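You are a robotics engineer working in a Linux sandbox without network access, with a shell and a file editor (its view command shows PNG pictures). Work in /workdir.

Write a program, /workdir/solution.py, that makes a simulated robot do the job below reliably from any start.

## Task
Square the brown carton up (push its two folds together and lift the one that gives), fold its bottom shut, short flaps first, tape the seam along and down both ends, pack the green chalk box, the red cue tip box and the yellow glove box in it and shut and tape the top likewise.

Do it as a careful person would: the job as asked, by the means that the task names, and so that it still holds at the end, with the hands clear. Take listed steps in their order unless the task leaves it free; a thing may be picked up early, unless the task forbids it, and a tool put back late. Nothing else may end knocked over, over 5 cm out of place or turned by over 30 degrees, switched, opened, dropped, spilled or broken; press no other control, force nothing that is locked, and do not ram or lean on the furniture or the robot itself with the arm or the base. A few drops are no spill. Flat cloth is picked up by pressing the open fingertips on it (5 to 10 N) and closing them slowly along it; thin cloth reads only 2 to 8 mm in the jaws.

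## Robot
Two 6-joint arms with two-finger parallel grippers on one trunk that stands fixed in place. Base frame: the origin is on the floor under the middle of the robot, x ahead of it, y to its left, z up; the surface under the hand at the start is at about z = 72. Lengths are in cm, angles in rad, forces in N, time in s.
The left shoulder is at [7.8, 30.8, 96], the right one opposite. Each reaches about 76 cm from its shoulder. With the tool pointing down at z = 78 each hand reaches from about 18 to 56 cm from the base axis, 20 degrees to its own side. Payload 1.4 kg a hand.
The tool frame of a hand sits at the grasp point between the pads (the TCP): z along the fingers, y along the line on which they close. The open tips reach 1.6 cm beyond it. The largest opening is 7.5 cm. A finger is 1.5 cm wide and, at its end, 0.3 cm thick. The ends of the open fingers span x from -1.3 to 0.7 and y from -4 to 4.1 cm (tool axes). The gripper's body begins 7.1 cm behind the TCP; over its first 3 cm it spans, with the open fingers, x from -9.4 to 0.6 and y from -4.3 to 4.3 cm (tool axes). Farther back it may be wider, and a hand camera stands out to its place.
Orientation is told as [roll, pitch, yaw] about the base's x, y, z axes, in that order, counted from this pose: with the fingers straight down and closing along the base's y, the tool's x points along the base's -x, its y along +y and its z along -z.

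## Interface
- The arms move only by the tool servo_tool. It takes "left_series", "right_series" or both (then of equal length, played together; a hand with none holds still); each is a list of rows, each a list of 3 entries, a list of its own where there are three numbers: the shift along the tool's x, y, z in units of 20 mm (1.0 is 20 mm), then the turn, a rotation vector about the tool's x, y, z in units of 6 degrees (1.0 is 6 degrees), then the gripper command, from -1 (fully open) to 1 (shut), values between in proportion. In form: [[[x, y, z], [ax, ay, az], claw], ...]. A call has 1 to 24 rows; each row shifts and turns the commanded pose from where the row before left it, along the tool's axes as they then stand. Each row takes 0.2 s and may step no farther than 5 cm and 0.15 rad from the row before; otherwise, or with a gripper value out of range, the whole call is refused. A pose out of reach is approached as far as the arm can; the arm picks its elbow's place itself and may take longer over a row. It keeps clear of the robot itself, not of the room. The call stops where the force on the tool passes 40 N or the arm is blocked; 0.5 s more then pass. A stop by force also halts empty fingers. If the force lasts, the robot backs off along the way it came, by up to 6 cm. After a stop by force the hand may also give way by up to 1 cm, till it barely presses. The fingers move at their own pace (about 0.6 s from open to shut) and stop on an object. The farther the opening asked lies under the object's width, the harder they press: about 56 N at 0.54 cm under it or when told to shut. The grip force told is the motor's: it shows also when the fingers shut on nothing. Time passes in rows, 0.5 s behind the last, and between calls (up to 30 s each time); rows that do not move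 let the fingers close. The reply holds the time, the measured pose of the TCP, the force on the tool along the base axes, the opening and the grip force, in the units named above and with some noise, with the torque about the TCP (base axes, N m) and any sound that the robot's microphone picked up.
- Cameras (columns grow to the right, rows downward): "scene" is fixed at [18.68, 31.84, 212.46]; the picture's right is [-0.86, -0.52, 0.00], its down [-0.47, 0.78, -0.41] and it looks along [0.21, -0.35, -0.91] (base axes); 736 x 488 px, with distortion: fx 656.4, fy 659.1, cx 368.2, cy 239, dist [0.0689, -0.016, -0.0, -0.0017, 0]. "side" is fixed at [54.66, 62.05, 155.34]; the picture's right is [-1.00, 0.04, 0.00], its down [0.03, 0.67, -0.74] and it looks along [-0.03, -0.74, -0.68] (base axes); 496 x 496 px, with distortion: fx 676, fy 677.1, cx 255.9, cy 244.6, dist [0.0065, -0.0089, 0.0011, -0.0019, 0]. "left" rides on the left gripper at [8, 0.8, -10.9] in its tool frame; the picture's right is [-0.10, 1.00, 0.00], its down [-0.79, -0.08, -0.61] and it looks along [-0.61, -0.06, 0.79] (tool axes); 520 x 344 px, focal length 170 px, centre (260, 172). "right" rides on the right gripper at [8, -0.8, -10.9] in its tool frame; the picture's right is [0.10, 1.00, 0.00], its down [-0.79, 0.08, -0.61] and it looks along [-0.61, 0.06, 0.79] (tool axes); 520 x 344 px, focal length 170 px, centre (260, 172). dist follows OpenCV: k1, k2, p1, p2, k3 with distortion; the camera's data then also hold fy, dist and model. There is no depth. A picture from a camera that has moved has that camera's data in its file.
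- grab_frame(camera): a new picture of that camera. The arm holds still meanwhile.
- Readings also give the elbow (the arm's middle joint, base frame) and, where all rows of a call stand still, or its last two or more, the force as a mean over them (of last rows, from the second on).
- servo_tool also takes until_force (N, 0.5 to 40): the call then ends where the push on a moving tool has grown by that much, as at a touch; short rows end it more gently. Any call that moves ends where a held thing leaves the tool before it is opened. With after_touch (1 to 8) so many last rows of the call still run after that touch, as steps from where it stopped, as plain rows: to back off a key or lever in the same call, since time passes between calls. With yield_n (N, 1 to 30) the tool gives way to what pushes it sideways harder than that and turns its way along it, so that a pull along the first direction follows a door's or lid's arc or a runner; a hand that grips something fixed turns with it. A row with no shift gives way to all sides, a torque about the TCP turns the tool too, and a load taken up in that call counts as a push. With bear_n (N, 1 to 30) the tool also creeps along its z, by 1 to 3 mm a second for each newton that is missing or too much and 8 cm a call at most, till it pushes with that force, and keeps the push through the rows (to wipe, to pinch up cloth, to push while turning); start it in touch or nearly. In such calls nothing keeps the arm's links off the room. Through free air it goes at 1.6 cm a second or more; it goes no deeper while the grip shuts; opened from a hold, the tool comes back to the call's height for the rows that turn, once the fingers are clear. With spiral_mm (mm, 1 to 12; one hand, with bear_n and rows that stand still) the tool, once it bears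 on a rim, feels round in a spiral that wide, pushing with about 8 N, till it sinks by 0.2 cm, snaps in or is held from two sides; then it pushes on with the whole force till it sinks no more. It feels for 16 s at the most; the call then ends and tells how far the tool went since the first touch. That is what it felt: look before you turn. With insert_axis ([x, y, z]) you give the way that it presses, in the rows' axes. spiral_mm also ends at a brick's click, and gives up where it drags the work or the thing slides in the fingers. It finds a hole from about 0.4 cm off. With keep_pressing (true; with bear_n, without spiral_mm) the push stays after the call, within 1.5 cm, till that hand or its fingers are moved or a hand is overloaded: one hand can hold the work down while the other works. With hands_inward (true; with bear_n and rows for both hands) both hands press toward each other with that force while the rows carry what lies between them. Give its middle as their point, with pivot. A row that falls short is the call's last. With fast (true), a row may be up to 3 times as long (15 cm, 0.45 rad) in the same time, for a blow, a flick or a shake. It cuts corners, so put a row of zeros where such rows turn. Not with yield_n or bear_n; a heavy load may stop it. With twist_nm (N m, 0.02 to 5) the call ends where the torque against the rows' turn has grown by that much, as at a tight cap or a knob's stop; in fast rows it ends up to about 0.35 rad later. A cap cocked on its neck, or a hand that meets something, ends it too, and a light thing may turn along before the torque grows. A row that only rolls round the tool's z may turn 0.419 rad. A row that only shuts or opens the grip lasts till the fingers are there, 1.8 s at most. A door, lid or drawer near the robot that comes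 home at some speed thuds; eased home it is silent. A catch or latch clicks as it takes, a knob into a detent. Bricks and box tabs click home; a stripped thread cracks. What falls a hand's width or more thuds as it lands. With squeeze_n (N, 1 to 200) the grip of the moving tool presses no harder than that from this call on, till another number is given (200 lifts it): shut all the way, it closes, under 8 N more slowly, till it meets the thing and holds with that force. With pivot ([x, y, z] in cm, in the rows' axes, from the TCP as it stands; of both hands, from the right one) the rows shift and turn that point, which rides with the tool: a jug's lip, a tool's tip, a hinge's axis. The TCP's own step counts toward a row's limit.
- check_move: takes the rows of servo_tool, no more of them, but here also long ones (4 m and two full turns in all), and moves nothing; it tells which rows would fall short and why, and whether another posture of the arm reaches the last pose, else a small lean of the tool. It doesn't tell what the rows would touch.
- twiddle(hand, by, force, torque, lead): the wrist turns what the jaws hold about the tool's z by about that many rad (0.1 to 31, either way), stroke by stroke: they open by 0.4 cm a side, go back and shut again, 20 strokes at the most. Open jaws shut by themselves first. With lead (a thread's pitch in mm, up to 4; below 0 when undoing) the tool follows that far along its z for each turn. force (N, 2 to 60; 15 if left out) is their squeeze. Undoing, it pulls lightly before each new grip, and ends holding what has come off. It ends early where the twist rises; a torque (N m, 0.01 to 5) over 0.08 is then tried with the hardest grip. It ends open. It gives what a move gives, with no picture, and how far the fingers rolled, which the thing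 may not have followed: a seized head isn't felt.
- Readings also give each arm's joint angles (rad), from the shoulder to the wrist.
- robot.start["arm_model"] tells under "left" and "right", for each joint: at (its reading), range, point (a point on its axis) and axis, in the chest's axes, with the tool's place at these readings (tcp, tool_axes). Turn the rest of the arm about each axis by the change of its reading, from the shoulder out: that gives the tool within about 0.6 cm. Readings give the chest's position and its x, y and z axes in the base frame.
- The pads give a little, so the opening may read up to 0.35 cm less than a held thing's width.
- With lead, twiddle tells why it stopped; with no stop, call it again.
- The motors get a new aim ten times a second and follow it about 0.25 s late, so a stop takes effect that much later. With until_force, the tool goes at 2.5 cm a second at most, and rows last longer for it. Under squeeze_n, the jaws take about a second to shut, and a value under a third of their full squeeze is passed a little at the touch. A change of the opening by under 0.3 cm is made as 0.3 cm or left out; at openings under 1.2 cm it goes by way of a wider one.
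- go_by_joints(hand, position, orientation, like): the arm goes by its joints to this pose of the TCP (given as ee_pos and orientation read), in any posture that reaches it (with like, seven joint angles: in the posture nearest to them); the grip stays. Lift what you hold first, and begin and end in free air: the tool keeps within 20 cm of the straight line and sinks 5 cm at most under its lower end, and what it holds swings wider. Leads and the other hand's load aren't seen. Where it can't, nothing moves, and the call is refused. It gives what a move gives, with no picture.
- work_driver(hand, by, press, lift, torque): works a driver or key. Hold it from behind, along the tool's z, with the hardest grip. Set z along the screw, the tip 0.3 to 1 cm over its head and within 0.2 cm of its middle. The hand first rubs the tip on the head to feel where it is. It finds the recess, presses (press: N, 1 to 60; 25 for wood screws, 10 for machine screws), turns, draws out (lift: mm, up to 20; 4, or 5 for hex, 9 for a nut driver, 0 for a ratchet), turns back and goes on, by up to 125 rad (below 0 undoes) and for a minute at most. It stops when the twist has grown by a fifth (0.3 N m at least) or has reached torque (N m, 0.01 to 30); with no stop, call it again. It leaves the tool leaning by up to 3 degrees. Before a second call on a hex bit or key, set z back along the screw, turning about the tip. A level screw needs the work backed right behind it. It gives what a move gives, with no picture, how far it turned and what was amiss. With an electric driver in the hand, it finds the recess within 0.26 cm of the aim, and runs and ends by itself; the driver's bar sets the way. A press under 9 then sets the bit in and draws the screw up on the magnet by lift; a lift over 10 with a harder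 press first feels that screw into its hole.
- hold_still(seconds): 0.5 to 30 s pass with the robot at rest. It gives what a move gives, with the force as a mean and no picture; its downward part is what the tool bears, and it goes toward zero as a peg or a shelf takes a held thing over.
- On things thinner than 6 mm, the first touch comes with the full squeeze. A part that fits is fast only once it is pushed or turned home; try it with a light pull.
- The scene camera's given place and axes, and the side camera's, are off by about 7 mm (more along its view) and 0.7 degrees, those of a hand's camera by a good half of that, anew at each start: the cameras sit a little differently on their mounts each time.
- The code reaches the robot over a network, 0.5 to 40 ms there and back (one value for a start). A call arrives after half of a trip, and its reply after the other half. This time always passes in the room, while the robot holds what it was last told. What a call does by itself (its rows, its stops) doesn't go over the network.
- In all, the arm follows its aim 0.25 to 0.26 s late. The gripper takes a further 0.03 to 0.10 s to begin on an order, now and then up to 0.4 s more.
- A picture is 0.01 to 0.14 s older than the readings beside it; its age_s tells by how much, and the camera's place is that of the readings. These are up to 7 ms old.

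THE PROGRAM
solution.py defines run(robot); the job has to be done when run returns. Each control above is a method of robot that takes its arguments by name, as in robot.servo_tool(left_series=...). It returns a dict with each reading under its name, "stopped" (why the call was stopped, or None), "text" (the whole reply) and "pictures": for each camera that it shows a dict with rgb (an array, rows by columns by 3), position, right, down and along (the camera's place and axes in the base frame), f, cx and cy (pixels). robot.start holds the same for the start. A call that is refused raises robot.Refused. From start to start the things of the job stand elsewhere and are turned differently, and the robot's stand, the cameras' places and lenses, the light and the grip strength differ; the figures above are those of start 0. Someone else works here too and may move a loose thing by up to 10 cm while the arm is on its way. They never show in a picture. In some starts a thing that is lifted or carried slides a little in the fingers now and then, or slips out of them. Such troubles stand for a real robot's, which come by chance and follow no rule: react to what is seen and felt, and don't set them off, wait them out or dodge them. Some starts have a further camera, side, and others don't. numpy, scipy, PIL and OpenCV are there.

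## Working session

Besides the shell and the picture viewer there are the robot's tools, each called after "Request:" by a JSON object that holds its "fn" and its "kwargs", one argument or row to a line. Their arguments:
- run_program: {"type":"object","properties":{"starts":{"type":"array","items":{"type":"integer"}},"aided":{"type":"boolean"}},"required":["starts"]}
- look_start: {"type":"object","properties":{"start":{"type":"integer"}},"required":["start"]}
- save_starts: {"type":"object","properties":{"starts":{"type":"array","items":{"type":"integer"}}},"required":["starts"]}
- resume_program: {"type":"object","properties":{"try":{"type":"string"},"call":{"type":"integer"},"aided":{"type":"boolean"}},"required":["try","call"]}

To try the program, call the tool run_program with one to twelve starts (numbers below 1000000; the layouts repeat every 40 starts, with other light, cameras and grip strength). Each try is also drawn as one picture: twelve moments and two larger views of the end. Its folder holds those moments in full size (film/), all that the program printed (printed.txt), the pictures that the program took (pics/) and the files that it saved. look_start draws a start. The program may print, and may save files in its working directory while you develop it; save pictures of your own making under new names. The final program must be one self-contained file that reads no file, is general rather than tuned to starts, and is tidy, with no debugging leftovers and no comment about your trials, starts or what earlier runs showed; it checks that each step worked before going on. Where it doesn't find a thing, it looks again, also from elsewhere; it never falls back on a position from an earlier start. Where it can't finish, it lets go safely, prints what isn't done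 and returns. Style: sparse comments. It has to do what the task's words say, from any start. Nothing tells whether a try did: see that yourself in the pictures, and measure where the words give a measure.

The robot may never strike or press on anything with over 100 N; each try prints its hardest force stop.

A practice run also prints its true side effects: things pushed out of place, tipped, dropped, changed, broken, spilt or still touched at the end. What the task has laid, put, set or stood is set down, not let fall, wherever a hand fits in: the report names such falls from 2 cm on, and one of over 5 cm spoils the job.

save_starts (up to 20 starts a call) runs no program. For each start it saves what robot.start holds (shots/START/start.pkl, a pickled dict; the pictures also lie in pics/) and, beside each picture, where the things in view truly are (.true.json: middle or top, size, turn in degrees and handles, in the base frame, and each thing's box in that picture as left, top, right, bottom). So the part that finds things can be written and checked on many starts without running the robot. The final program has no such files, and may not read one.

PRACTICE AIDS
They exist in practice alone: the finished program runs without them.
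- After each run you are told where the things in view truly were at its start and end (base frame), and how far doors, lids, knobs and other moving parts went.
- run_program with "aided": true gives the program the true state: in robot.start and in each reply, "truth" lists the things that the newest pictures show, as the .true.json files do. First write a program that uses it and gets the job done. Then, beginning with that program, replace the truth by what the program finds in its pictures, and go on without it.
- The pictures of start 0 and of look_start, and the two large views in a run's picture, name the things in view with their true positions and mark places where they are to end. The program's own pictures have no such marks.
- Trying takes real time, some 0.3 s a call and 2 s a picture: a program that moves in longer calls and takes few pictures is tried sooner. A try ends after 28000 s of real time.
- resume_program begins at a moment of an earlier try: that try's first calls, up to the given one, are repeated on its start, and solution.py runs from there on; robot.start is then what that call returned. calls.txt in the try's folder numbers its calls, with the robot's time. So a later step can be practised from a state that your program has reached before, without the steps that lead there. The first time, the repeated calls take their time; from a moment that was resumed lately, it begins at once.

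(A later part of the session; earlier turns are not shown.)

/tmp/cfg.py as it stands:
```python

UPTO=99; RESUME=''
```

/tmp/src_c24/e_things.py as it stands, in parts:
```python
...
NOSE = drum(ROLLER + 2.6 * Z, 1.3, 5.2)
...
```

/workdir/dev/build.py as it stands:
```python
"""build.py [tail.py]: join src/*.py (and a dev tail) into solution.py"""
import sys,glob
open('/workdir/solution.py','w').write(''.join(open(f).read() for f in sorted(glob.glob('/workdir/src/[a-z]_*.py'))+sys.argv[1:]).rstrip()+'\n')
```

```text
start 146: the program ran to its end; ended at 1335 s after 726 calls; force stops 0; side effects: none; picture: runs/116_start146/film.png
truly, at the start (base frame, cm): brown carton middle [37.1, -4.6, 72.2], turned -145.0 degrees; green chalk box middle [47.6, 19.8, 73.4], turned -143.0 degrees; brown carton inside top [34.5, -0.9, 79.8], turned -145.0 degrees; red cue tip box middle [50.6, 11.2, 73.5], turned 54.0 degrees; yellow glove box middle [58.7, 6.7, 73.7], turned -150.0 degrees; brown carton back top flap middle [29.9, -20.4, 73.1], turned to 0.0 degrees (shut 90.0, open 0.0); brown carton front top flap middle [42.2, -11.9, 72.2], turned to 0.0 degrees (shut 90.0, open 0.0); brown carton left top flap middle [44.8, -9.6, 72.8], turned to 0.0 degrees (shut 90.0, open 0.0); brown carton back wall middle [24.8, -13.2, 73.1], turned to 178.0 degrees (shut 90.0, open 0.0); brown carton left wall middle [40.0, -2.6, 72.8], turned to 2.0 degrees (shut 90.0, open 0.0); brown carton back bottom flap middle [19.7, -5.9, 73.1], turned to 0.0 degrees (shut 90.0, open 0.0); brown carton front bottom flap middle [32.0, 2.7, 72.2], turned to 0.0 degrees (shut 90.0, open 0.0); brown carton left bottom flap middle [35.1, 4.4, 72.8], turned to 0.0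 degrees (shut 90.0, open 0.0); carton leaflet middle [61.0, -33.9, 85.3], turned -132.0 degrees; red tape gun middle [18.1, -38.8, 74.9], turned -57.0 degrees
truly, at the end (base frame, cm): brown carton middle [38.1, -12.2, 77.2], turned 142.0 degrees; green chalk box middle [46.6, -5.0, 74.0], turned 146.0 degrees; brown carton inside top [42.9, -6.2, 72.8], turned 142.0 degrees; red cue tip box middle [43.6, -10.5, 74.2], turned -36.0 degrees; yellow glove box middle [41.7, -6.7, 77.1], turned -124.0 degrees; brown carton right top flap middle [37.0, -1.3, 81.8], turned to 91.9 degrees (shut 90.0, open 0.0); red tape gun middle [18.7, -38.7, 74.9], turned -57.0 degrees; brown carton front top flap middle [40.5, -9.2, 82.3], turned to 90.3 degrees (shut 90.0, open 0.0); brown carton back top flap middle [44.9, -2.8, 82.3], turned to 90.3 degrees (shut 90.0, open 0.0); brown carton right wall middle [33.9, 0.9, 77.2], turned to 87.8 degrees (shut 90.0, open 0.0); brown carton back wall middle [47.2, 0.2, 77.2], turned to 92.2 degrees (shut 90.0, open 0.0); brown carton left top flap middle [48.4, -10.7, 81.9], turned to 90.0 degrees (shut 90.0, open 0.0); brown carton left wall middle [51.4, -13.0, 77.2], turned to 87.8 degrees (shut 90.0, open 0.0); carton leaflet middle [62.2, -34.8, 85.3], turned -128.0 degrees; brown carton front bottom flap middle [40.5, -9.2, 72.2], turned to 90.0 degrees (shut 90.0, open 0.0); brown carton back bottom flap middle [44.9, -2.8, 72.2], turned to 90.0 degrees (shut 90.0, open 0.0)
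truly, parts that move: brown carton back top flap turns from 90 (shut) to 0 (open) degrees: 0 at the start, -1.7 to 90.3 on the way, 90.3 at the end; brown carton front top flap turns from 90 (shut) to 0 (open) degrees: 0 at the start, -2.3 to 90.3 on the way, 90.3 at the end; brown carton left top flap turns from 90 (shut) to 0 (open) degrees: 0 at the start, -0.1 to 144.1 on the way, 90 at the end; brown carton back wall turns from 90 (shut) to 0 (open) degrees: 178 at the start, 45 to 178 on the way, 92.2 at the end; brown carton left wall turns from 90 (shut) to 0 (open) degrees: 2 at the start, 2 to 135 on the way, 87.8 at the end; brown carton back bottom flap turns from 90 (shut) to 0 (open) degrees: 0 at the start, -1.1 to 90.4 on the way, 90 at the end; brown carton front bottom flap turns from 90 (shut) to 0 (open) degrees: 0 at the start, -2 to 90.4 on the way, 90 at the end; brown carton left bottom flap turns from 90 (shut) to 0 (open) degrees: 0 at the start, -2.3 to 149.8 on the way, 89.7 at the end
Trouble: a flap does not go down
END t1335

start 147: the program ran to its end; ended at 1285 s after 686 calls; force stops 0; side effects: none; picture: runs/116_start147/film.png
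truly, at the start (base frame, cm): brown carton middle [42.7, -15.6, 72.2], turned -150.0 degrees; green chalk box middle [35.3, 3.6, 73.4], turned -124.0 degrees; brown carton inside top [40.5, -11.7, 79.8], turned -150.0 degrees; red cue tip box middle [45.5, 13.0, 73.5], turned 44.0 degrees; yellow glove box middle [60.2, 2.0, 73.7], turned 93.0 degrees; brown carton back wall middle [29.8, -23.1, 73.1], turned to 178.0 degrees (shut 90.0, open 0.0); brown carton back bottom flap middle [25.3, -15.5, 73.1], turned to 0.0 degrees (shut 90.0, open 0.0); brown carton back top flap middle [34.3, -30.8, 73.1], turned to 0.0 degrees (shut 90.0, open 0.0); brown carton left wall middle [45.7, -13.8, 72.8], turned to 2.0 degrees (shut 90.0, open 0.0); brown carton front bottom flap middle [38.2, -7.9, 72.2], turned to 0.0 degrees (shut 90.0, open 0.0); brown carton front top flap middle [47.2, -23.2, 72.2], turned to 0.0 degrees (shut 90.0, open 0.0); brown carton left bottom flap middle [41.4, -6.5, 72.8], turned to 0.0 degrees (shut 90.0, open 0.0); brown carton left top flap middle [50.0, -21.1, 72.8], turned to 0.0 degrees (shut 90.0, open 0.0); red tape gun middle [15.2, -35.4, 74.9], turned -41.0 degrees; carton leaflet middle [69.1, -37.2, 85.3], turned -130.0 degrees
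truly, at the end (base frame, cm): brown carton middle [41.5, 3.7, 77.2], turned -35.0 degrees; green chalk box middle [41.1, -1.7, 74.0], turned 149.0 degrees; brown carton inside top [37.1, -2.6, 72.8], turned -35.0 degrees; red cue tip box middle [38.0, -7.4, 74.2], turned -31.0 degrees; yellow glove box middle [36.9, -3.6, 77.2], turned -125.0 degrees; brown carton left top flap middle [31.4, 1.5, 81.8], turned to 92.4 degrees (shut 90.0, open 0.0); brown carton front top flap middle [39.3, 0.5, 82.3], turned to 90.3 degrees (shut 90.0, open 0.0); red tape gun middle [17.6, -35.1, 74.9], turned -45.0 degrees; brown carton left wall middle [28.2, 3.6, 77.2], turned to 87.9 degrees (shut 90.0, open 0.0); brown carton back top flap middle [35.3, -6.1, 82.3], turned to 90.3 degrees (shut 90.0, open 0.0); brown carton back wall middle [33.2, -9.2, 77.2], turned to 92.1 degrees (shut 90.0, open 0.0); brown carton right top flap middle [43.3, -7.1, 81.9], turned to 90.0 degrees (shut 90.0, open 0.0); brown carton left bottom flap middle [31.4, 1.5, 72.5], turned to 89.7 degrees (shut 90.0, open 0.0); brown carton front bottom flap middle [39.3, 0.5, 72.2], turned to 90.0 degrees (shut 90.0, open 0.0); brown carton right wall middle [46.5, -9.2, 77.2], turned to 87.9 degrees (shut 90.0, open 0.0); brown carton back bottom flap middle [35.3, -6.1, 72.2], turned to 90.0 degrees (shut 90.0, open 0.0)
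truly, parts that move: brown carton back wall turns from 90 (shut) to 0 (open) degrees: 178 at the start, 45 to 178 on the way, 92.1 at the end; brown carton back bottom flap turns from 90 (shut) to 0 (open) degrees: 0 at the start, -0.2 to 90.4 on the way, 90 at the end; brown carton back top flap turns from 90 (shut) to 0 (open) degrees: 0 at the start, -3.1 to 90.3 on the way, 90.3 at the end; brown carton left wall turns from 90 (shut) to 0 (open) degrees: 2 at the start, 2 to 135 on the way, 87.9 at the end; brown carton front bottom flap turns from 90 (shut) to 0 (open) degrees: 0 at the start, -0.9 to 90.3 on the way, 90 at the end; brown carton front top flap turns from 90 (shut) to 0 (open) degrees: 0 at the start, 0 to 90.3 on the way, 90.3 at the end; brown carton left bottom flap turns from 90 (shut) to 0 (open) degrees: 0 at the start, 0 to 150.7 on the way, 89.7 at the end; brown carton left top flap turns from 90 (shut) to 0 (open) degrees: 0 at the start, -2.7 to 154.3 on the way, 92.4 at the end
END t1285
```

```bash
cd /workdir
grep -n -B7 -A5 "82 N" runs/116_start145/trace.txt | cut -c1-250 | head -30; grep -n "TROUBLE" runs/116_start14[56]/trace.txt runs/116_start155/trace.txt runs/116_start150/trace.txt runs/116_start173/trace.txt | cut -c1-260
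```

```text
15-  73   149   see carton off0.3 [40.5 -1.5 -158.9 4.5] err [-0.5 -0.3 0.1 2.5] tilt0 f0.97/1.0 cpu0.5
16-  73   149  ACT dragging
17-  77   158  done dragging
18-  82   166   see carton off2.2 [43.6 2.3 -137.9 2.2] err [-0.5 -0.4 0.1 0.2] tilt0 f0.98/3.0 cpu0.4
19-  82   166  plan squaring left right room0.9 cpu0.1
20-  88   177   see carton off0.1 [43.6 2.3 -138.0 3.0] err [-0.5 -0.4 -0.0 1.0] tilt0 f0.99/2.0 cpu0.5
21-  88   177  ACT squaring
22:  97   195      ! [('stopped', 'stopped in row 7 (left hand): the force on the tool passed its limit at 82 N (the readings are from after the stop); the commanded pose is now the measured one')]
23:  97   195  TROUBLE stopped in row 7 (left hand): the force on the tool passed its limit at 82 N (the readings are from after the stop); the commanded pose is now the measured one @ play:463 < play:2708 < move:490 < arc:1231 < act:1252 < act:2735 
24- 111   217   see carton off9.6 [42.9 3.8 -117.0 17.0] err [-0.7 -0.4 0.0 -0.6] tilt0 f0.98/3.0 f0.98/3.0 cpu1.2
25- 111   217  plan overfolding left right room-0.0 cpu0.1
26- 116   227   see carton off0.5 [43.2 3.9 -116.6 18.3] err [-0.4 -0.3 0.4 0.7] tilt0 f0.97/1.7 cpu0.5
27- 116   227  ACT overfolding
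28- 123   250  done overfolding
runs/116_start145/trace.txt:23:  97   195  TROUBLE stopped in row 7 (left hand): the force on the tool passed its limit at 82 N (the readings are from after the stop); the commanded pose is now the measured one @ play:463 < play:2708 < move:490 < arc:1231 < ac
runs/116_start145/trace.txt:155: 494   916  TROUBLE a flap does not go down @ bend:1408 < push:1472 < act:1481 < act:2735 < perform:2189 < perform:2737 < step:2198 < act:2503
runs/116_start146/trace.txt:61: 245   476  TROUBLE a flap does not go down @ bend:1408 < act:1526 < act:2735 < perform:2189 < perform:2737 < step:2198 < act:2499
runs/116_start155/trace.txt:173: 534  1000  TROUBLE stopped in row 5 (right hand): the held thing left the tool; the commanded pose is now the measured one @ play:463 < play:2708 < move:490 < act:1806 < act:2735 < perform:2189 < perform:2737 < act:2611
runs/116_start150/trace.txt:25:  95   176  TROUBLE the arms have no room for it @ perform:2178 < perform:2737 < step:2198 < act:2440
runs/116_start173/trace.txt:25: 113   248  TROUBLE the folds do not give @ act:1255 < act:2735 < perform:2189 < perform:2737 < step:2198 < act:2440
```

```bash
cd /workdir && wc -l src/*.py && ls runs | tail -15 && diff -rq src /tmp/src_c24; cat dev/mk.sh
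```

```text
   346 src/a_geo.py
   272 src/b_arm.py
   131 src/c_see.py
   182 src/d_fit.py
   205 src/e_things.py
   743 src/f_steps.py
   233 src/g_bench.py
   540 src/h_job.py
  2652 total
113_start141
114_start133
115_start134
115_start174
116_start142
116_start143
116_start144
116_start145
116_start146
116_start147
116_start150
116_start155
116_start172
116_start173
116_start174
Files src/d_fit.py and /tmp/src_c24/d_fit.py differ
#!/bin/bash
# mk.sh [UPTO] [RESUME run] : build solution.py with the dev tail
cd /workdir; echo -e "\nUPTO=${1:-99}; RESUME='${2:-}'" > /tmp/cfg.py; python3 dev/build.py dev/tail.py /tmp/cfg.py "${@:3}"; python3 -m py_compile solution.py
```

```bash
cd /workdir && cat src/h_job.py
```

```text
# ---------------------------------------------------------------- the job

def cheapest(poses, cost, check, tries=25, enough=.9):
    """The cheapest pose for which check gives room enough; each that fails makes those like it dearer."""
    scaled, dear, best = poses * np.resize([1, 1, .2], poses.shape[1]), cost.copy(), (-np.inf, None)
    for k in range(tries):
        i = dear.argmin()
        if dear[i] > 1e5:
            break
        spare = check(poses[i])
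        best = max(best, (5 * min(spare, enough) - cost[i] / 10, poses[i]), key=lambda entry: entry[0])
        if spare >= enough:
            break
        dear += min(2 + 3 * (enough - spare), 10) * np.exp(-((scaled - scaled[i]) ** 2).sum(1) / max(18, k))
        dear[i] = np.inf
    if best[1] is None:
        raise Trouble('there is no room on the table')
    return best[1]


def least(plans, enough=0):
    """The least room in a row of plans; those after one that has too little are not made."""
    spare = 3
    for plan in plans:
        spare = min(spare, plan().room)
        if spare < enough:
            break
    return spare


def reach(poses):
    return np.min([norm(poses[..., :2] - BASE[h][:2], axis=-1) for h in HANDS], 0)


def unless(allowed):
    return np.where(allowed, 0, 1e6)


class Job:
    def __init__(self, robot):
        self.arms = Arms(robot)
        self.bench = Bench(self.arms)
        self.work, self.home, self.troubles = None, None, 0

    # ------------------------------------------------------------ doing a step

    def get_ready(self, plan, thing):
        arms, bench, hands = self.arms, self.bench, list(plan.ready)
        hulls = {h: hull(chain(h, joints(h, way.p, way.R)[0]), way.opening or 0, arms.load[h].balls) for h, way in plan.ready.items()}
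        hands.sort(key=lambda h: -apart(hulls[h], arms.hull(OTHER[h])))
        first, sweep = hands[0], np.vstack([plan.sweep, hulls[hands[0]]])
        if apart(sweep, arms.hull(OTHER[first])) < 4.5:
            bench.watch(OTHER[first], thing, sweep)
        bench.go(first, plan.ready[first])
        if hands[1:] and bench.go(hands[1], plan.ready[hands[1]]):
            arms.travel(first, plan.ready[first], bench.blocks())

    def perform(self, thing, planner):
        """Plan a step, go to its start, make sure that the thing still lies there, and act."""
        off = np.inf
        for _ in range(4):
            plan = planner()
            if plan.room < -1.2:
                raise Trouble('the arms have no room for it')
            self.get_ready(plan, thing)
            if off > 2:
                off = self.bench.glance(thing)
                if off is None:
                    before = thing.but([])
                    self.bench.look(thing)
                    off = max(before.gap(thing.x), 1)
                if off > .6:
                    continue
            try:
                return plan.act(self.arms)
            except Trouble:
                for h, way in plan.ready.items():
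                    SHUNNED[h].append(way.R)
                raise
        raise Trouble(f'the {thing.name} does not stay in place')

    def step(self, thing, planner, doubt=1.5):
        """Do a step on a thing and look at what has come of it."""
        expected = self.perform(thing, planner)
        if expected is not None:
            thing.x = expected.x
        self.bench.look(thing, doubt)

    def recover(self, thing):
        """Let go, put back what is still held, and look for what has slipped out."""
        arms, bench, things = self.arms, self.bench, [thing]
        arms.wait(1)
        for h, load in arms.load.items():
            if load.thing and arms.width(h) < .8:
                load.thing.x, arms.load[h] = load.thing.carried(load.origin, *arms.pose(h)), EMPTY
                things += [load.thing] * (load.thing is not thing)
        arms.let_go()
        for h in filter(arms.carrying, HANDS):
            bench.set_down(h)
        for thing in things:
            with suppress(Trouble):
                bench.look(thing, 3)

    def until(self, done, act, thing, tries=3):
        """Act till it is done, recovering from trouble."""
        why = 'it does not get there'
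        for _ in range(tries):
            if done():
                return
            try:
                act()
            except Trouble as trouble:
                why, self.troubles = str(trouble), self.troubles + 1
                print('Trouble:', why)
                self.recover(thing())
        if not done():
            raise Trouble(why)

    def tip(self, planner):
        """Tip the carton by a quarter turn, and see how far it has gone over."""
        bench, carton = self.bench, self.bench.carton
        further = [carton.tipped().tipped()] if isinstance(carton, Standing) else []
        try:
            tipped = self.perform(carton, lambda: planner(carton, bench.blocks(carton)))
        except Trouble:
            self.arms.let_go()
            turns = (0, 60, -60) if isinstance(carton, Lying) else (0,)
            bench.identify(*bench.seek(carton, *(carton.tipped().but(carton.x[2] + a, 2) for a in turns), *further))
            raise
        bench.identify(tipped, carton, *further)

    def standing_up(self, carton, blocks):
        return standing_up(carton, self.work, blocks, self.bench.safe)

    # ------------------------------------------------------------ choosing places

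    def grid(self, back, along, turns):
        """Poses given by their distances from the table's edges."""
        back, along, turns = combinations(back, along, turns)
        return np.c_[(self.bench.corner + np.c_[back, along] @ self.bench.inward)[:, :2], turns]

    def loose_boxes(self):
        return [box for box in self.bench.boxes if not box.floor]

    def crowding(self, points):
        """The cost of the boxes that would have to give way to the points."""
        deep = np.array([np.maximum(1.2 - distance(points, box.blocks()).min(-1), 0) for box in self.loose_boxes()])
        return (12 * (deep > .4) + 3 * deep).sum(0)

    def blocking(self, zone):
        return [box for box in self.loose_boxes() if distance(zone, box.blocks()).min() < .8]

    def slides(self, box, blocks):
        """Places to which a box can slide without meeting anything."""
        poses = self.grid(np.arange(4, 48, 2), np.arange(4, 70, 2), [box.x[2]])
        poses = poses[(box.gap(poses) > 1.5) & (box.gap(poses) < 36) & (self.bench.inside(box.outline(poses)).min((1, 2)) > 1)]
        return poses[box.meeting(box.toward(poses, 10), blocks[1:], .4) < .15]

    def lifts(self, box, blocks):
        """Free places to which a box could be lifted."""
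        poses = self.grid(np.arange(4, 38, 2.5), np.arange(4, 100, 2.5), box.x[2] + vec(1, 45, 90, -45))
        poses = poses[(reach(poses) < 54) & (reach(box.x) < 60) & (self.bench.inside(box.outline(poses)).min((1, 2)) > .5)]
        return poses[distance(box.outline(poses), blocks[1:]).min(1) > 1]

    def parking(self, box, zone, blocks):
        """A place for a box that is clear of the zone and within reach, or None."""
        def clear(points):
            return distance((points - (poses * [1, 1, 0] + TABLE * Z)[:, None]) @ spin(2, poses[:, 2] * DEG), box.parts()).min(1)

        def check(x):
            return (sliding if x[2] == box.x[2] else lifting)(box, x, blocks).room

        poses = np.vstack([self.slides(box, blocks), self.lifts(box, blocks)])
        poses = poses[(clear(zone) > 1.6) & (reach(poses) < 70)]
        if len(poses):
            cost = (norm(poses[:, :2] - box.x[:2], axis=1) / 3 + 6 * (poses[:, 2] != box.x[2]) + np.maximum(reach(poses) - 48, 0) / 3
                    + np.maximum(30 - poses[:, 0], 0) + np.maximum(24 - norm(poses[:, :2] - self.home.x[:2] - [8, 0], axis=1), 0)
                    + np.maximum(3 - clear(zone), 0) + 4 * np.maximum(3 - clear(Standing(np.zeros(8)).outline(self.work)), 0))
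            goal = cheapest(poses, cost, check, 10)
            return goal if check(goal) > 0 else None

    def clearing(self, zone):
        """The moves that take the boxes out of the zone, or None."""
        for order in itertools.permutations(self.blocking(zone)):
            moves = []
            for i, box in enumerate(order):
                goal = self.parking(box, zone, self.bench.blocks(*order[:i + 1]) + [
                    grown(b, .6) for other, x in moves for b in other.but(x).blocks()])
                if goal is None:
                    break
                moves.append((box, goal))
            else:
                return moves

    def squaring_zone(self, x):
        """Points that the flat carton passes on its way to x, and where the left fingers need room there."""
        carton = self.bench.carton
        fingers = vec([-13.5, 0, 1], [-15, -2, 1], [-15, 2, 1], [-17, -1, 1], [-13.5, -4, 1], [-13.5, 4, 1], [1, -15, 1])
        return np.concatenate([carton.outline(carton.x[:3] + u * (x - carton.x[:3])) for u in (.33, .66, 1)]
                              + [place(x * [1, 1, 0] + TABLE * Z, spin(2, x[..., 2] * DEG), fingers)], -2)

    def room_to_square(self, carton, blocks):
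        return least([lambda: overfolding(shoved(carton).but(30, 3), blocks), lambda: squaring(carton, blocks),
                      lambda: self.standing_up(shoved(carton).but(88, 3), blocks)], -1)

    def squaring_place(self):
        bench, carton, boxes = self.bench, self.bench.carton, self.loose_boxes()
        dx, dy, turned = combinations(np.arange(-14, 17, 2), np.arange(-16, 19, 2), np.arange(-18, 73, 6))
        poses = carton.x[:3] + np.c_[dx, dy, turned]
        at, e = poses * [1, 1, 0] + TABLE * Z, heading(poses[:, 2])
        feet = np.stack([at - 14 * e, at + 29 * e, at - 12 * np.cross(Z, e)], 1)
        clear_of_plate = np.min([(at + along * e - aside * np.cross(Z, e))[:, 0] for along, aside in ((25.5, 12.6), (0, 28))], 0) > 15.5
        poses = poses[clear_of_plate & (feet[:, 1, 0] > 18.5) & (bench.inside(feet).min((1, 2)) > 1) & (abs(poses[:, 2] + 120) < 26)]
        zone, others = self.squaring_zone(poses), bench.blocks(carton, *boxes)[1:]
        behind = poses * [1, 1, 0] + (TABLE + 1) * Z + 32 * heading(poses[:, 2])
        gap, now = carton.gap(poses), intrusion(self.squaring_zone(carton.x[:3]), others)
        cost = (gap / 3 + 3 * (gap > 0) + self.crowding(zone) + np.maximum(abs(poses[:, 2] + 122) - 9, 0) / 3
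                + np.maximum(bench.inside(poses * [1, 1, 0])[:, 0] - 20, 0) + np.maximum(5 - distance(behind, others), 0)
                + np.maximum(3 - distance(carton.outline(poses), others).min(1), 0) + unless(intrusion(zone, others) < 1.2 * now + .1))

        def check(x):
            zone = self.squaring_zone(x)
            blocks = bench.blocks(carton, *self.blocking(zone))
            spare = self.room_to_square(carton.but(x), blocks)
            if spare > 0 and carton.gap(x):
                spare = min(spare, dragging(carton, x, blocks).room)
            return min(spare, -1) if spare > 0 and self.clearing(zone) is None else spare

        return cheapest(poses, cost, check, 40)

    def way_to(self, x):
        """Points that the standing carton passes on its way to x."""
        now = self.bench.carton.x
        carton = Standing([*now[:2], x[2] + wrap(now[2] - x[2], 180), 0, 0, 0, 0, 0])
        return np.vstack([carton.outline(pose) for pose in carton.toward(x, 4)])

    def room_to_close(self, carton, gone, enough=0):
        """The least room in folding and taping the carton where it stands, once these other things are gone."""
        bench, gun, plain = self.bench, self.bench.gun, carton.but([0, 0, 0, 0, 0], 3)
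        shorts, longs = plain.but([92, 92], 4), plain.but([92, 92, 50, 50], 4)
        blocks, bare = bench.blocks(bench.carton, *gone), bench.blocks(bench.carton, gun, *gone)
        return least([lambda: taping(longs, bare), lambda: folding_shorts(plain, blocks),
                      lambda: folding_long(shorts, 2, blocks), lambda: folding_long(shorts.but(50, 6), 3, blocks),
                      lambda: taking(gun.but(self.gun_place(longs, bare)), bare + longs.blocks())]
                     + [lambda: rolling(plain, blocks), lambda: rolling(plain.tipped(), blocks)] * (not carton.upright), enough)

    def working_place(self):
        """Where the carton can be shut and taped either way up; the arms do it best on a line across the table."""
        bench, carton = self.bench, Standing(np.zeros(8))
        poses = self.grid(np.arange(10, 29, 1.5), np.arange(14, 46, 1.5), np.arange(130, 156, 2.5))
        far, left, feet = poses[:, :2] @ heading(-45)[:2], poses[:, :2] @ heading(45)[:2], carton.outline(poses)
        cost = (abs(left - np.interp(far, [24, 30, 36, 42], [31, 29, 24.5, 18.5])) / 1.5 + abs(far - 34.5) / 2
                + abs(poses[:, 2] - np.interp(far, [24, 33, 38, 42], [147, 140, 140, 145])) / 3 + self.crowding(feet)
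                + 2 * np.maximum(4 - distance(feet, bench.gun.blocks()).min(1), 0) + unless(bench.safe(feet) > 1))

        def check(x):
            spare = min(self.room_to_close(Standing([*x, 0, 0, 0, 0, 0], upright), bench.boxes, -2)
                        for upright in {bench.carton.upright, True})
            return -1 if spare > 0 and self.work is not None and self.clearing(self.way_to(x)) is None else spare

        return cheapest(poses, cost, check, 20, 1)

    def gun_place(self, carton, blocks):
        """The nearest place from which the gun can be picked up and where it is out of the carton's way."""
        bench, gun = self.bench, self.bench.gun
        dx, dy, turned = combinations(np.arange(-4, 25, 2), np.arange(-16, 21, 2), np.arange(-90, 11, 10))
        poses = gun.x + np.c_[dx, dy, turned]
        grasp = poses[:, 0] + (spin(2, poses[:, 2] * DEG) @ HOLD[0])[:, 0]
        poses = poses[(grasp > 20) & (grasp < 36) & (abs(poses[:, 2] + 85) < 45)]
        gap = distance(gun.outline(poses), carton.blocks()[:4]).min(1)
        cost = (gun.gap(poses) / 2 + 2 * np.maximum(6 - gap, 0)
                + unless((gap > 1) & (gun.meeting(gun.toward(poses, 3), blocks[1:], 1.5) < .3) & (bench.safe(gun.outline(poses)) > 0)))
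        return cheapest(poses, cost, lambda x: taking(gun.but(x), blocks + carton.blocks()).room, 80, 1.3)

    # ------------------------------------------------------------ the steps

    def slide(self, box, goal):
        before, goal = box.but([]), box.x + (goal - box.x) * min(1, 18 / norm(goal[:2] - box.x[:2]))
        self.step(box, lambda: sliding(box, goal, self.bench.blocks(box)), 2)
        if norm(box.at - before.at) < norm(goal[:2] - before.x[:2]) / 3:
            box.pressure = 10

    def topple(self, box):
        """Lay a box that has rolled onto its edge flat again."""
        blocks = self.bench.blocks(box)
        goals = [box.x + way * box.axes[:, 1] for way in (5, -5)]
        self.slide(box, min(goals, key=lambda x: box.meeting([x], blocks[1:]) + reach(x) / 20
                            + 5 * (self.bench.inside(box.outline(x)).min() < 2) - min(sliding(box, x, blocks).room, 0)))

    def clear(self, zone):
        """Take the boxes out of the zone, as far as there are places for them."""
        moves = []

        def done():
            moves[:] = self.clearing(zone) or []
            return not moves

        def act():
            box, goal = moves[0]
            if goal[2] == box.x[2]:
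                return self.slide(box, goal)
            self.bench.set_down(*self.perform(box, lambda: lifting(box, goal, self.bench.blocks(box))))
            self.bench.look(box)

        self.until(done, act, lambda: moves[0][0], 6)

    def square(self):
        bench, carton, tried = self.bench, self.bench.carton, []

        def planner():
            if carton.x[3] > 14:
                return overfolding(carton, bench.blocks(carton))
            return squaring(carton, bench.blocks(carton), (0, .1, -.1)[len(tried) % 3], 35 if len(tried) > 1 else 32)

        def act():
            if carton.x[3] > 14:
                cramped = planner().room < -.5
            else:
                cramped = self.room_to_square(carton, bench.blocks(carton)) < (.8 if len(tried) > 2 else .3)
            if cramped:
                goal = self.squaring_place()
                self.clear(self.squaring_zone(goal))
                if carton.gap(goal) > 2:
                    return self.step(carton, lambda: dragging(carton, goal, bench.blocks(carton)))
            try:
                self.step(carton, planner)
            finally:
                tried.append(carton.x[3])

        self.until(lambda: carton.x[3] > 76, act, lambda: carton, 20)

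    def drag(self, goal):
        bench = self.bench
        self.step(bench.carton, lambda: shifting(bench.carton, goal, bench.blocks(bench.carton), bench.safe))

    def shift(self, spare=.6):
        """Drag the standing carton toward the working place till it stands well."""
        bench = self.bench

        def act():
            self.clear(self.way_to(self.work))
            self.drag(self.work)

        with suppress(Trouble):
            self.until(lambda: self.workable(bench.carton, spare), act, lambda: bench.carton, 3)

    def workable(self, carton, spare):
        bench = self.bench
        if abs(carton.x[3]) > 10 or bench.safe(carton.outline()) < -1:
            return False
        return carton.gap(self.work) < 2 or self.room_to_close(carton, [], spare) > spare

    def stand_up(self):
        bench = self.bench
        if self.clearing(self.way_to(self.work)) is None:
            self.work = self.working_place()
        self.clear(self.way_to(self.work))

        def act():
            self.square()
            self.tip(self.standing_up)

        self.until(lambda: isinstance(bench.carton, Standing), act, lambda: bench.carton)
        self.shift()

    def move_gun(self, goal, good, tries=7):
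        gun = self.bench.gun

        def act():
            pose = goal()
            self.step(gun, lambda: better(way(gun, pose, self.bench.blocks(gun)) for way in (nudging, hauling)), 2)

        self.until(good, act, lambda: gun, tries)

    def fold(self):
        bench, carton, tried = self.bench, self.bench.carton, []
        if carton.upright:
            self.work = self.working_place()

        def act():
            k = 2 if carton.x[6] < 36 else 3
            if carton.x[6:].min() < 25:
                self.shift(.3)
            if carton.x[4:6].min() > 85:
                return self.step(carton, lambda: folding_long(carton, k, bench.blocks(carton)))
            tried.append(True)
            if len(tried) % 2 == 0 and carton.x[6:].max() < 8:
                self.step(carton, lambda: spreading(carton, bench.blocks(carton)))
            self.step(carton, lambda: folding_shorts(carton, bench.blocks(carton)))

        self.until(lambda: carton.x[4:6].min() > 85 and carton.x[6:].min() > 36, act, lambda: carton, 9)

    def tape(self):
        """Tape the seam, and once more while the strip has not sounded and looked whole."""
        bench, gun, carton, passes = self.bench, self.bench.gun, self.bench.carton, []

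        def goal():
            return self.gun_place(carton, bench.blocks(gun, carton))

        def act():
            bench.look(gun)
            self.move_gun(goal, lambda: taking(gun, bench.blocks(gun)).room > .4 or gun.gap(goal()) < 1.5)
            self.perform(gun, lambda: taking(gun, bench.blocks(gun)))
            sounded = self.perform(carton, lambda: taping(carton, bench.blocks(carton), bench.slip))
            bench.set_down('right')
            bench.look(carton)
            seam, ends = np.split(bench.tape_seen(carton), [4])
            passes.append(int(sounded) + int(seam.min() > 0 and ends.min() > -.5))
            if not done():
                carton.x[6:] = 50

        def done():
            return sum(passes) >= 2 and passes[-1] > 0

        self.until(done, act, lambda: carton, 7)

    def room_to_turn(self, carton):
        blocks = self.bench.blocks(self.bench.carton)
        return least([lambda: rolling(carton, blocks)] + [lambda: rolling(carton.tipped(), blocks)] * isinstance(carton, Standing))

    def turning_place(self):
        bench, carton = self.bench, self.bench.carton
        blocks, work = bench.blocks(carton), Standing([*self.work, 0, 0, 0, 0, 0])
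        home = (work if isinstance(carton, Standing) else work.tipped()).x[:3]
        poses = home + np.transpose(combinations(np.arange(-8, 7, 2), np.arange(-8, 13, 2), (-10, -5, 0, 5, 10)))
        cost = (carton.gap(poses) / 4 + carton.but(home).gap(poses) / 2 + 10 * carton.meeting(carton.toward(poses, 3), blocks[1:])
                + unless(bench.inside(poses * [1, 1, 0]).min(1) > min(bench.inside(home * [1, 1, 0]).min(), 10) - 1))
        return cheapest(poses, cost, lambda x: min(self.room_to_turn(carton.but(x)), hoisting(carton, x, blocks).room + .6))

    def turn_over(self):
        bench = self.bench

        def act():
            carton = bench.carton
            self.clear(carton.tipped().outline())
            if self.room_to_turn(carton) < .2:
                goal = self.turning_place()
                if carton.gap(goal) > 1.5:
                    return self.step(carton, lambda: hoisting(carton, goal, bench.blocks(carton)))
            self.tip(rolling)

        self.until(lambda: bench.carton.upright, act, lambda: bench.carton, 9)

    def packing_places(self, box, enough):
        """Where the carton and a box have to be for one hand to take the box and lower it in, or else to get nearer to that."""
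        bench, carton, most = self.bench, self.bench.carton, 52 if SLOTS[box.paint][0] else 46
        blocks = bench.blocks(carton, box)
        back, along = bench.inside(carton.at)
        stands = np.vstack([carton.x[:3], self.grid((12, 15), np.arange(16, 70, 3), [carton.x[2]]),
                            self.grid((back, back + 4), along + vec(-8, -4, 4, 8, 13), [carton.x[2]])])
        stands = stands[carton.meeting(carton.toward(stands, 6), bench.blocks(carton)[1:] + [UNDER_PLATE]) < .15]
        spots = self.slides(box, blocks)
        spots = np.vstack([box.x, spots[box.gap(spots) < 18]])
        i, j = combinations(range(len(stands)), range(len(spots)))
        paths = np.linspace(box.at + Z, spots * [1, 1, 0] + (TABLE + 1) * Z, 8, axis=1)
        clear = np.array([distance(paths, carton.but(x).blocks()[:4]) for x in stands])
        far, barred = [], []
        for h in HANDS:
            stand, spot, out = ((x - BASE[h]) * [1, 1, 0] for x in (stands[i], spots[j], box.x))
            far.append(np.maximum(norm(stand, axis=1) - most + 2, 0) + np.maximum(norm(spot, axis=1) - most, 0) * np.where(j, 1.5, 1))
            barred.append(5 * max(norm(out) - 74, 0) + (norm(out) > 64) * np.maximum(19 - abs(np.cross(stand, unit(out))[:, 2]), 0) * 2)
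        cost = (6 * (i > 0) + carton.gap(stands)[i] / 4 + 4 * (j > 0) + box.gap(spots)[j] / 6 + np.min(far, 0) + np.min(barred, 0)
                + (j > 0) * (unless(clear.min(2).ravel() > 4.5) + np.maximum(9 - clear[..., -1].ravel(), 0)))

        def check(x):
            there = carton.but(x[:3])
            if not box.gap(x[3:]):
                return packing(there, box, blocks).room
            spare = 2 * sliding(box, x[3:], blocks + [grown(b, .6) for b in there.blocks()]).room - 1
            return spare if spare < -.5 else np.clip(packing(there, box.but(x[3:]), blocks).room, -.5, spare)

        found = cheapest(np.c_[stands[i], spots[j]], cost, check, 110, enough)
        return found[:3], found[3:]

    def pack(self, box):
        bench, carton, before = self.bench, self.bench.carton, self.troubles

        def planner():
            return packing(carton, box, bench.blocks(carton, box))

        def done():
            if not box.floor and (abs((box.at - carton.at) @ carton.axes)[:2] < [9, 6]).all():
                box.floor = SLOTS[box.paint][1]
            return box.floor and not self.arms.carrying(*HANDS)

        def act():
            bench.look(box)
            if box.on_edge:
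                return self.topple(box)
            wanted = .3 + .3 * min(self.troubles - before, 4)
            if planner().room < wanted:
                stand, spot = self.packing_places(box, wanted + .3)
                if carton.gap(stand) > 1.5:
                    return self.drag(stand)
                if box.gap(spot) > 1:
                    return self.slide(box, spot)
            planned, (h, ways) = carton.but([]), self.perform(box, planner)
            self.perform(carton, lambda: lowering(carton, planned, box, h, ways))

        self.until(done, act, lambda: carton, 16)

    def put_gun_back(self):
        """Under the plate it can hardly be turned, so it is lined up in front of that first; the roll's rim has to stay clear."""
        gun, home = self.bench.gun, self.home
        goal = min(vec(max(home.x[0], 15.4), *home.x[1:]), vec(home.x[0], min(home.x[1], -42.5), home.x[2]), key=home.gap)
        before = vec(max(goal[0], 20), *goal[1:])
        self.bench.look(gun)
        with suppress(Trouble):
            self.move_gun(lambda: goal if gun.gap(before) < 3.5 or gun.x[0] < 18 else before, lambda: gun.near(home.x, 3.3, 15), 5)
        self.move_gun(lambda: goal, lambda: gun.near(home.x, 4.2, 22), 6)

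    def begin(self):
        self.bench.survey()
        self.home, self.work = self.bench.gun.but([]), self.working_place()

    def rest(self):
        for h in HANDS:
            self.bench.go(h, TOUR[h][-1])

    def steps(self):
        return [('finding the things', self.begin), ('squaring the carton up', self.square), ('standing it up', self.stand_up),
                ('folding its bottom shut', self.fold), ('taping its bottom', self.tape), ('turning it over', self.turn_over),
                *((f'packing the {box.name}', lambda box=box: self.pack(box)) for box in self.bench.boxes),
                ('folding its top shut', self.fold), ('taping its top', self.tape),
                ('putting the tape gun back', self.put_gun_back), ('drawing the hands back', self.rest)]


def run(robot):
    job = Job(robot)
    steps = job.steps()
    for i, (name, step) in enumerate(steps):
        try:
            step()
        except Trouble as trouble:
            print(f'Stopped while {name}: {trouble}. Not done:', '; '.join(name for name, _ in steps[i:]))
            job.arms.let_go()
            return
    print('The carton is packed and taped.')
```

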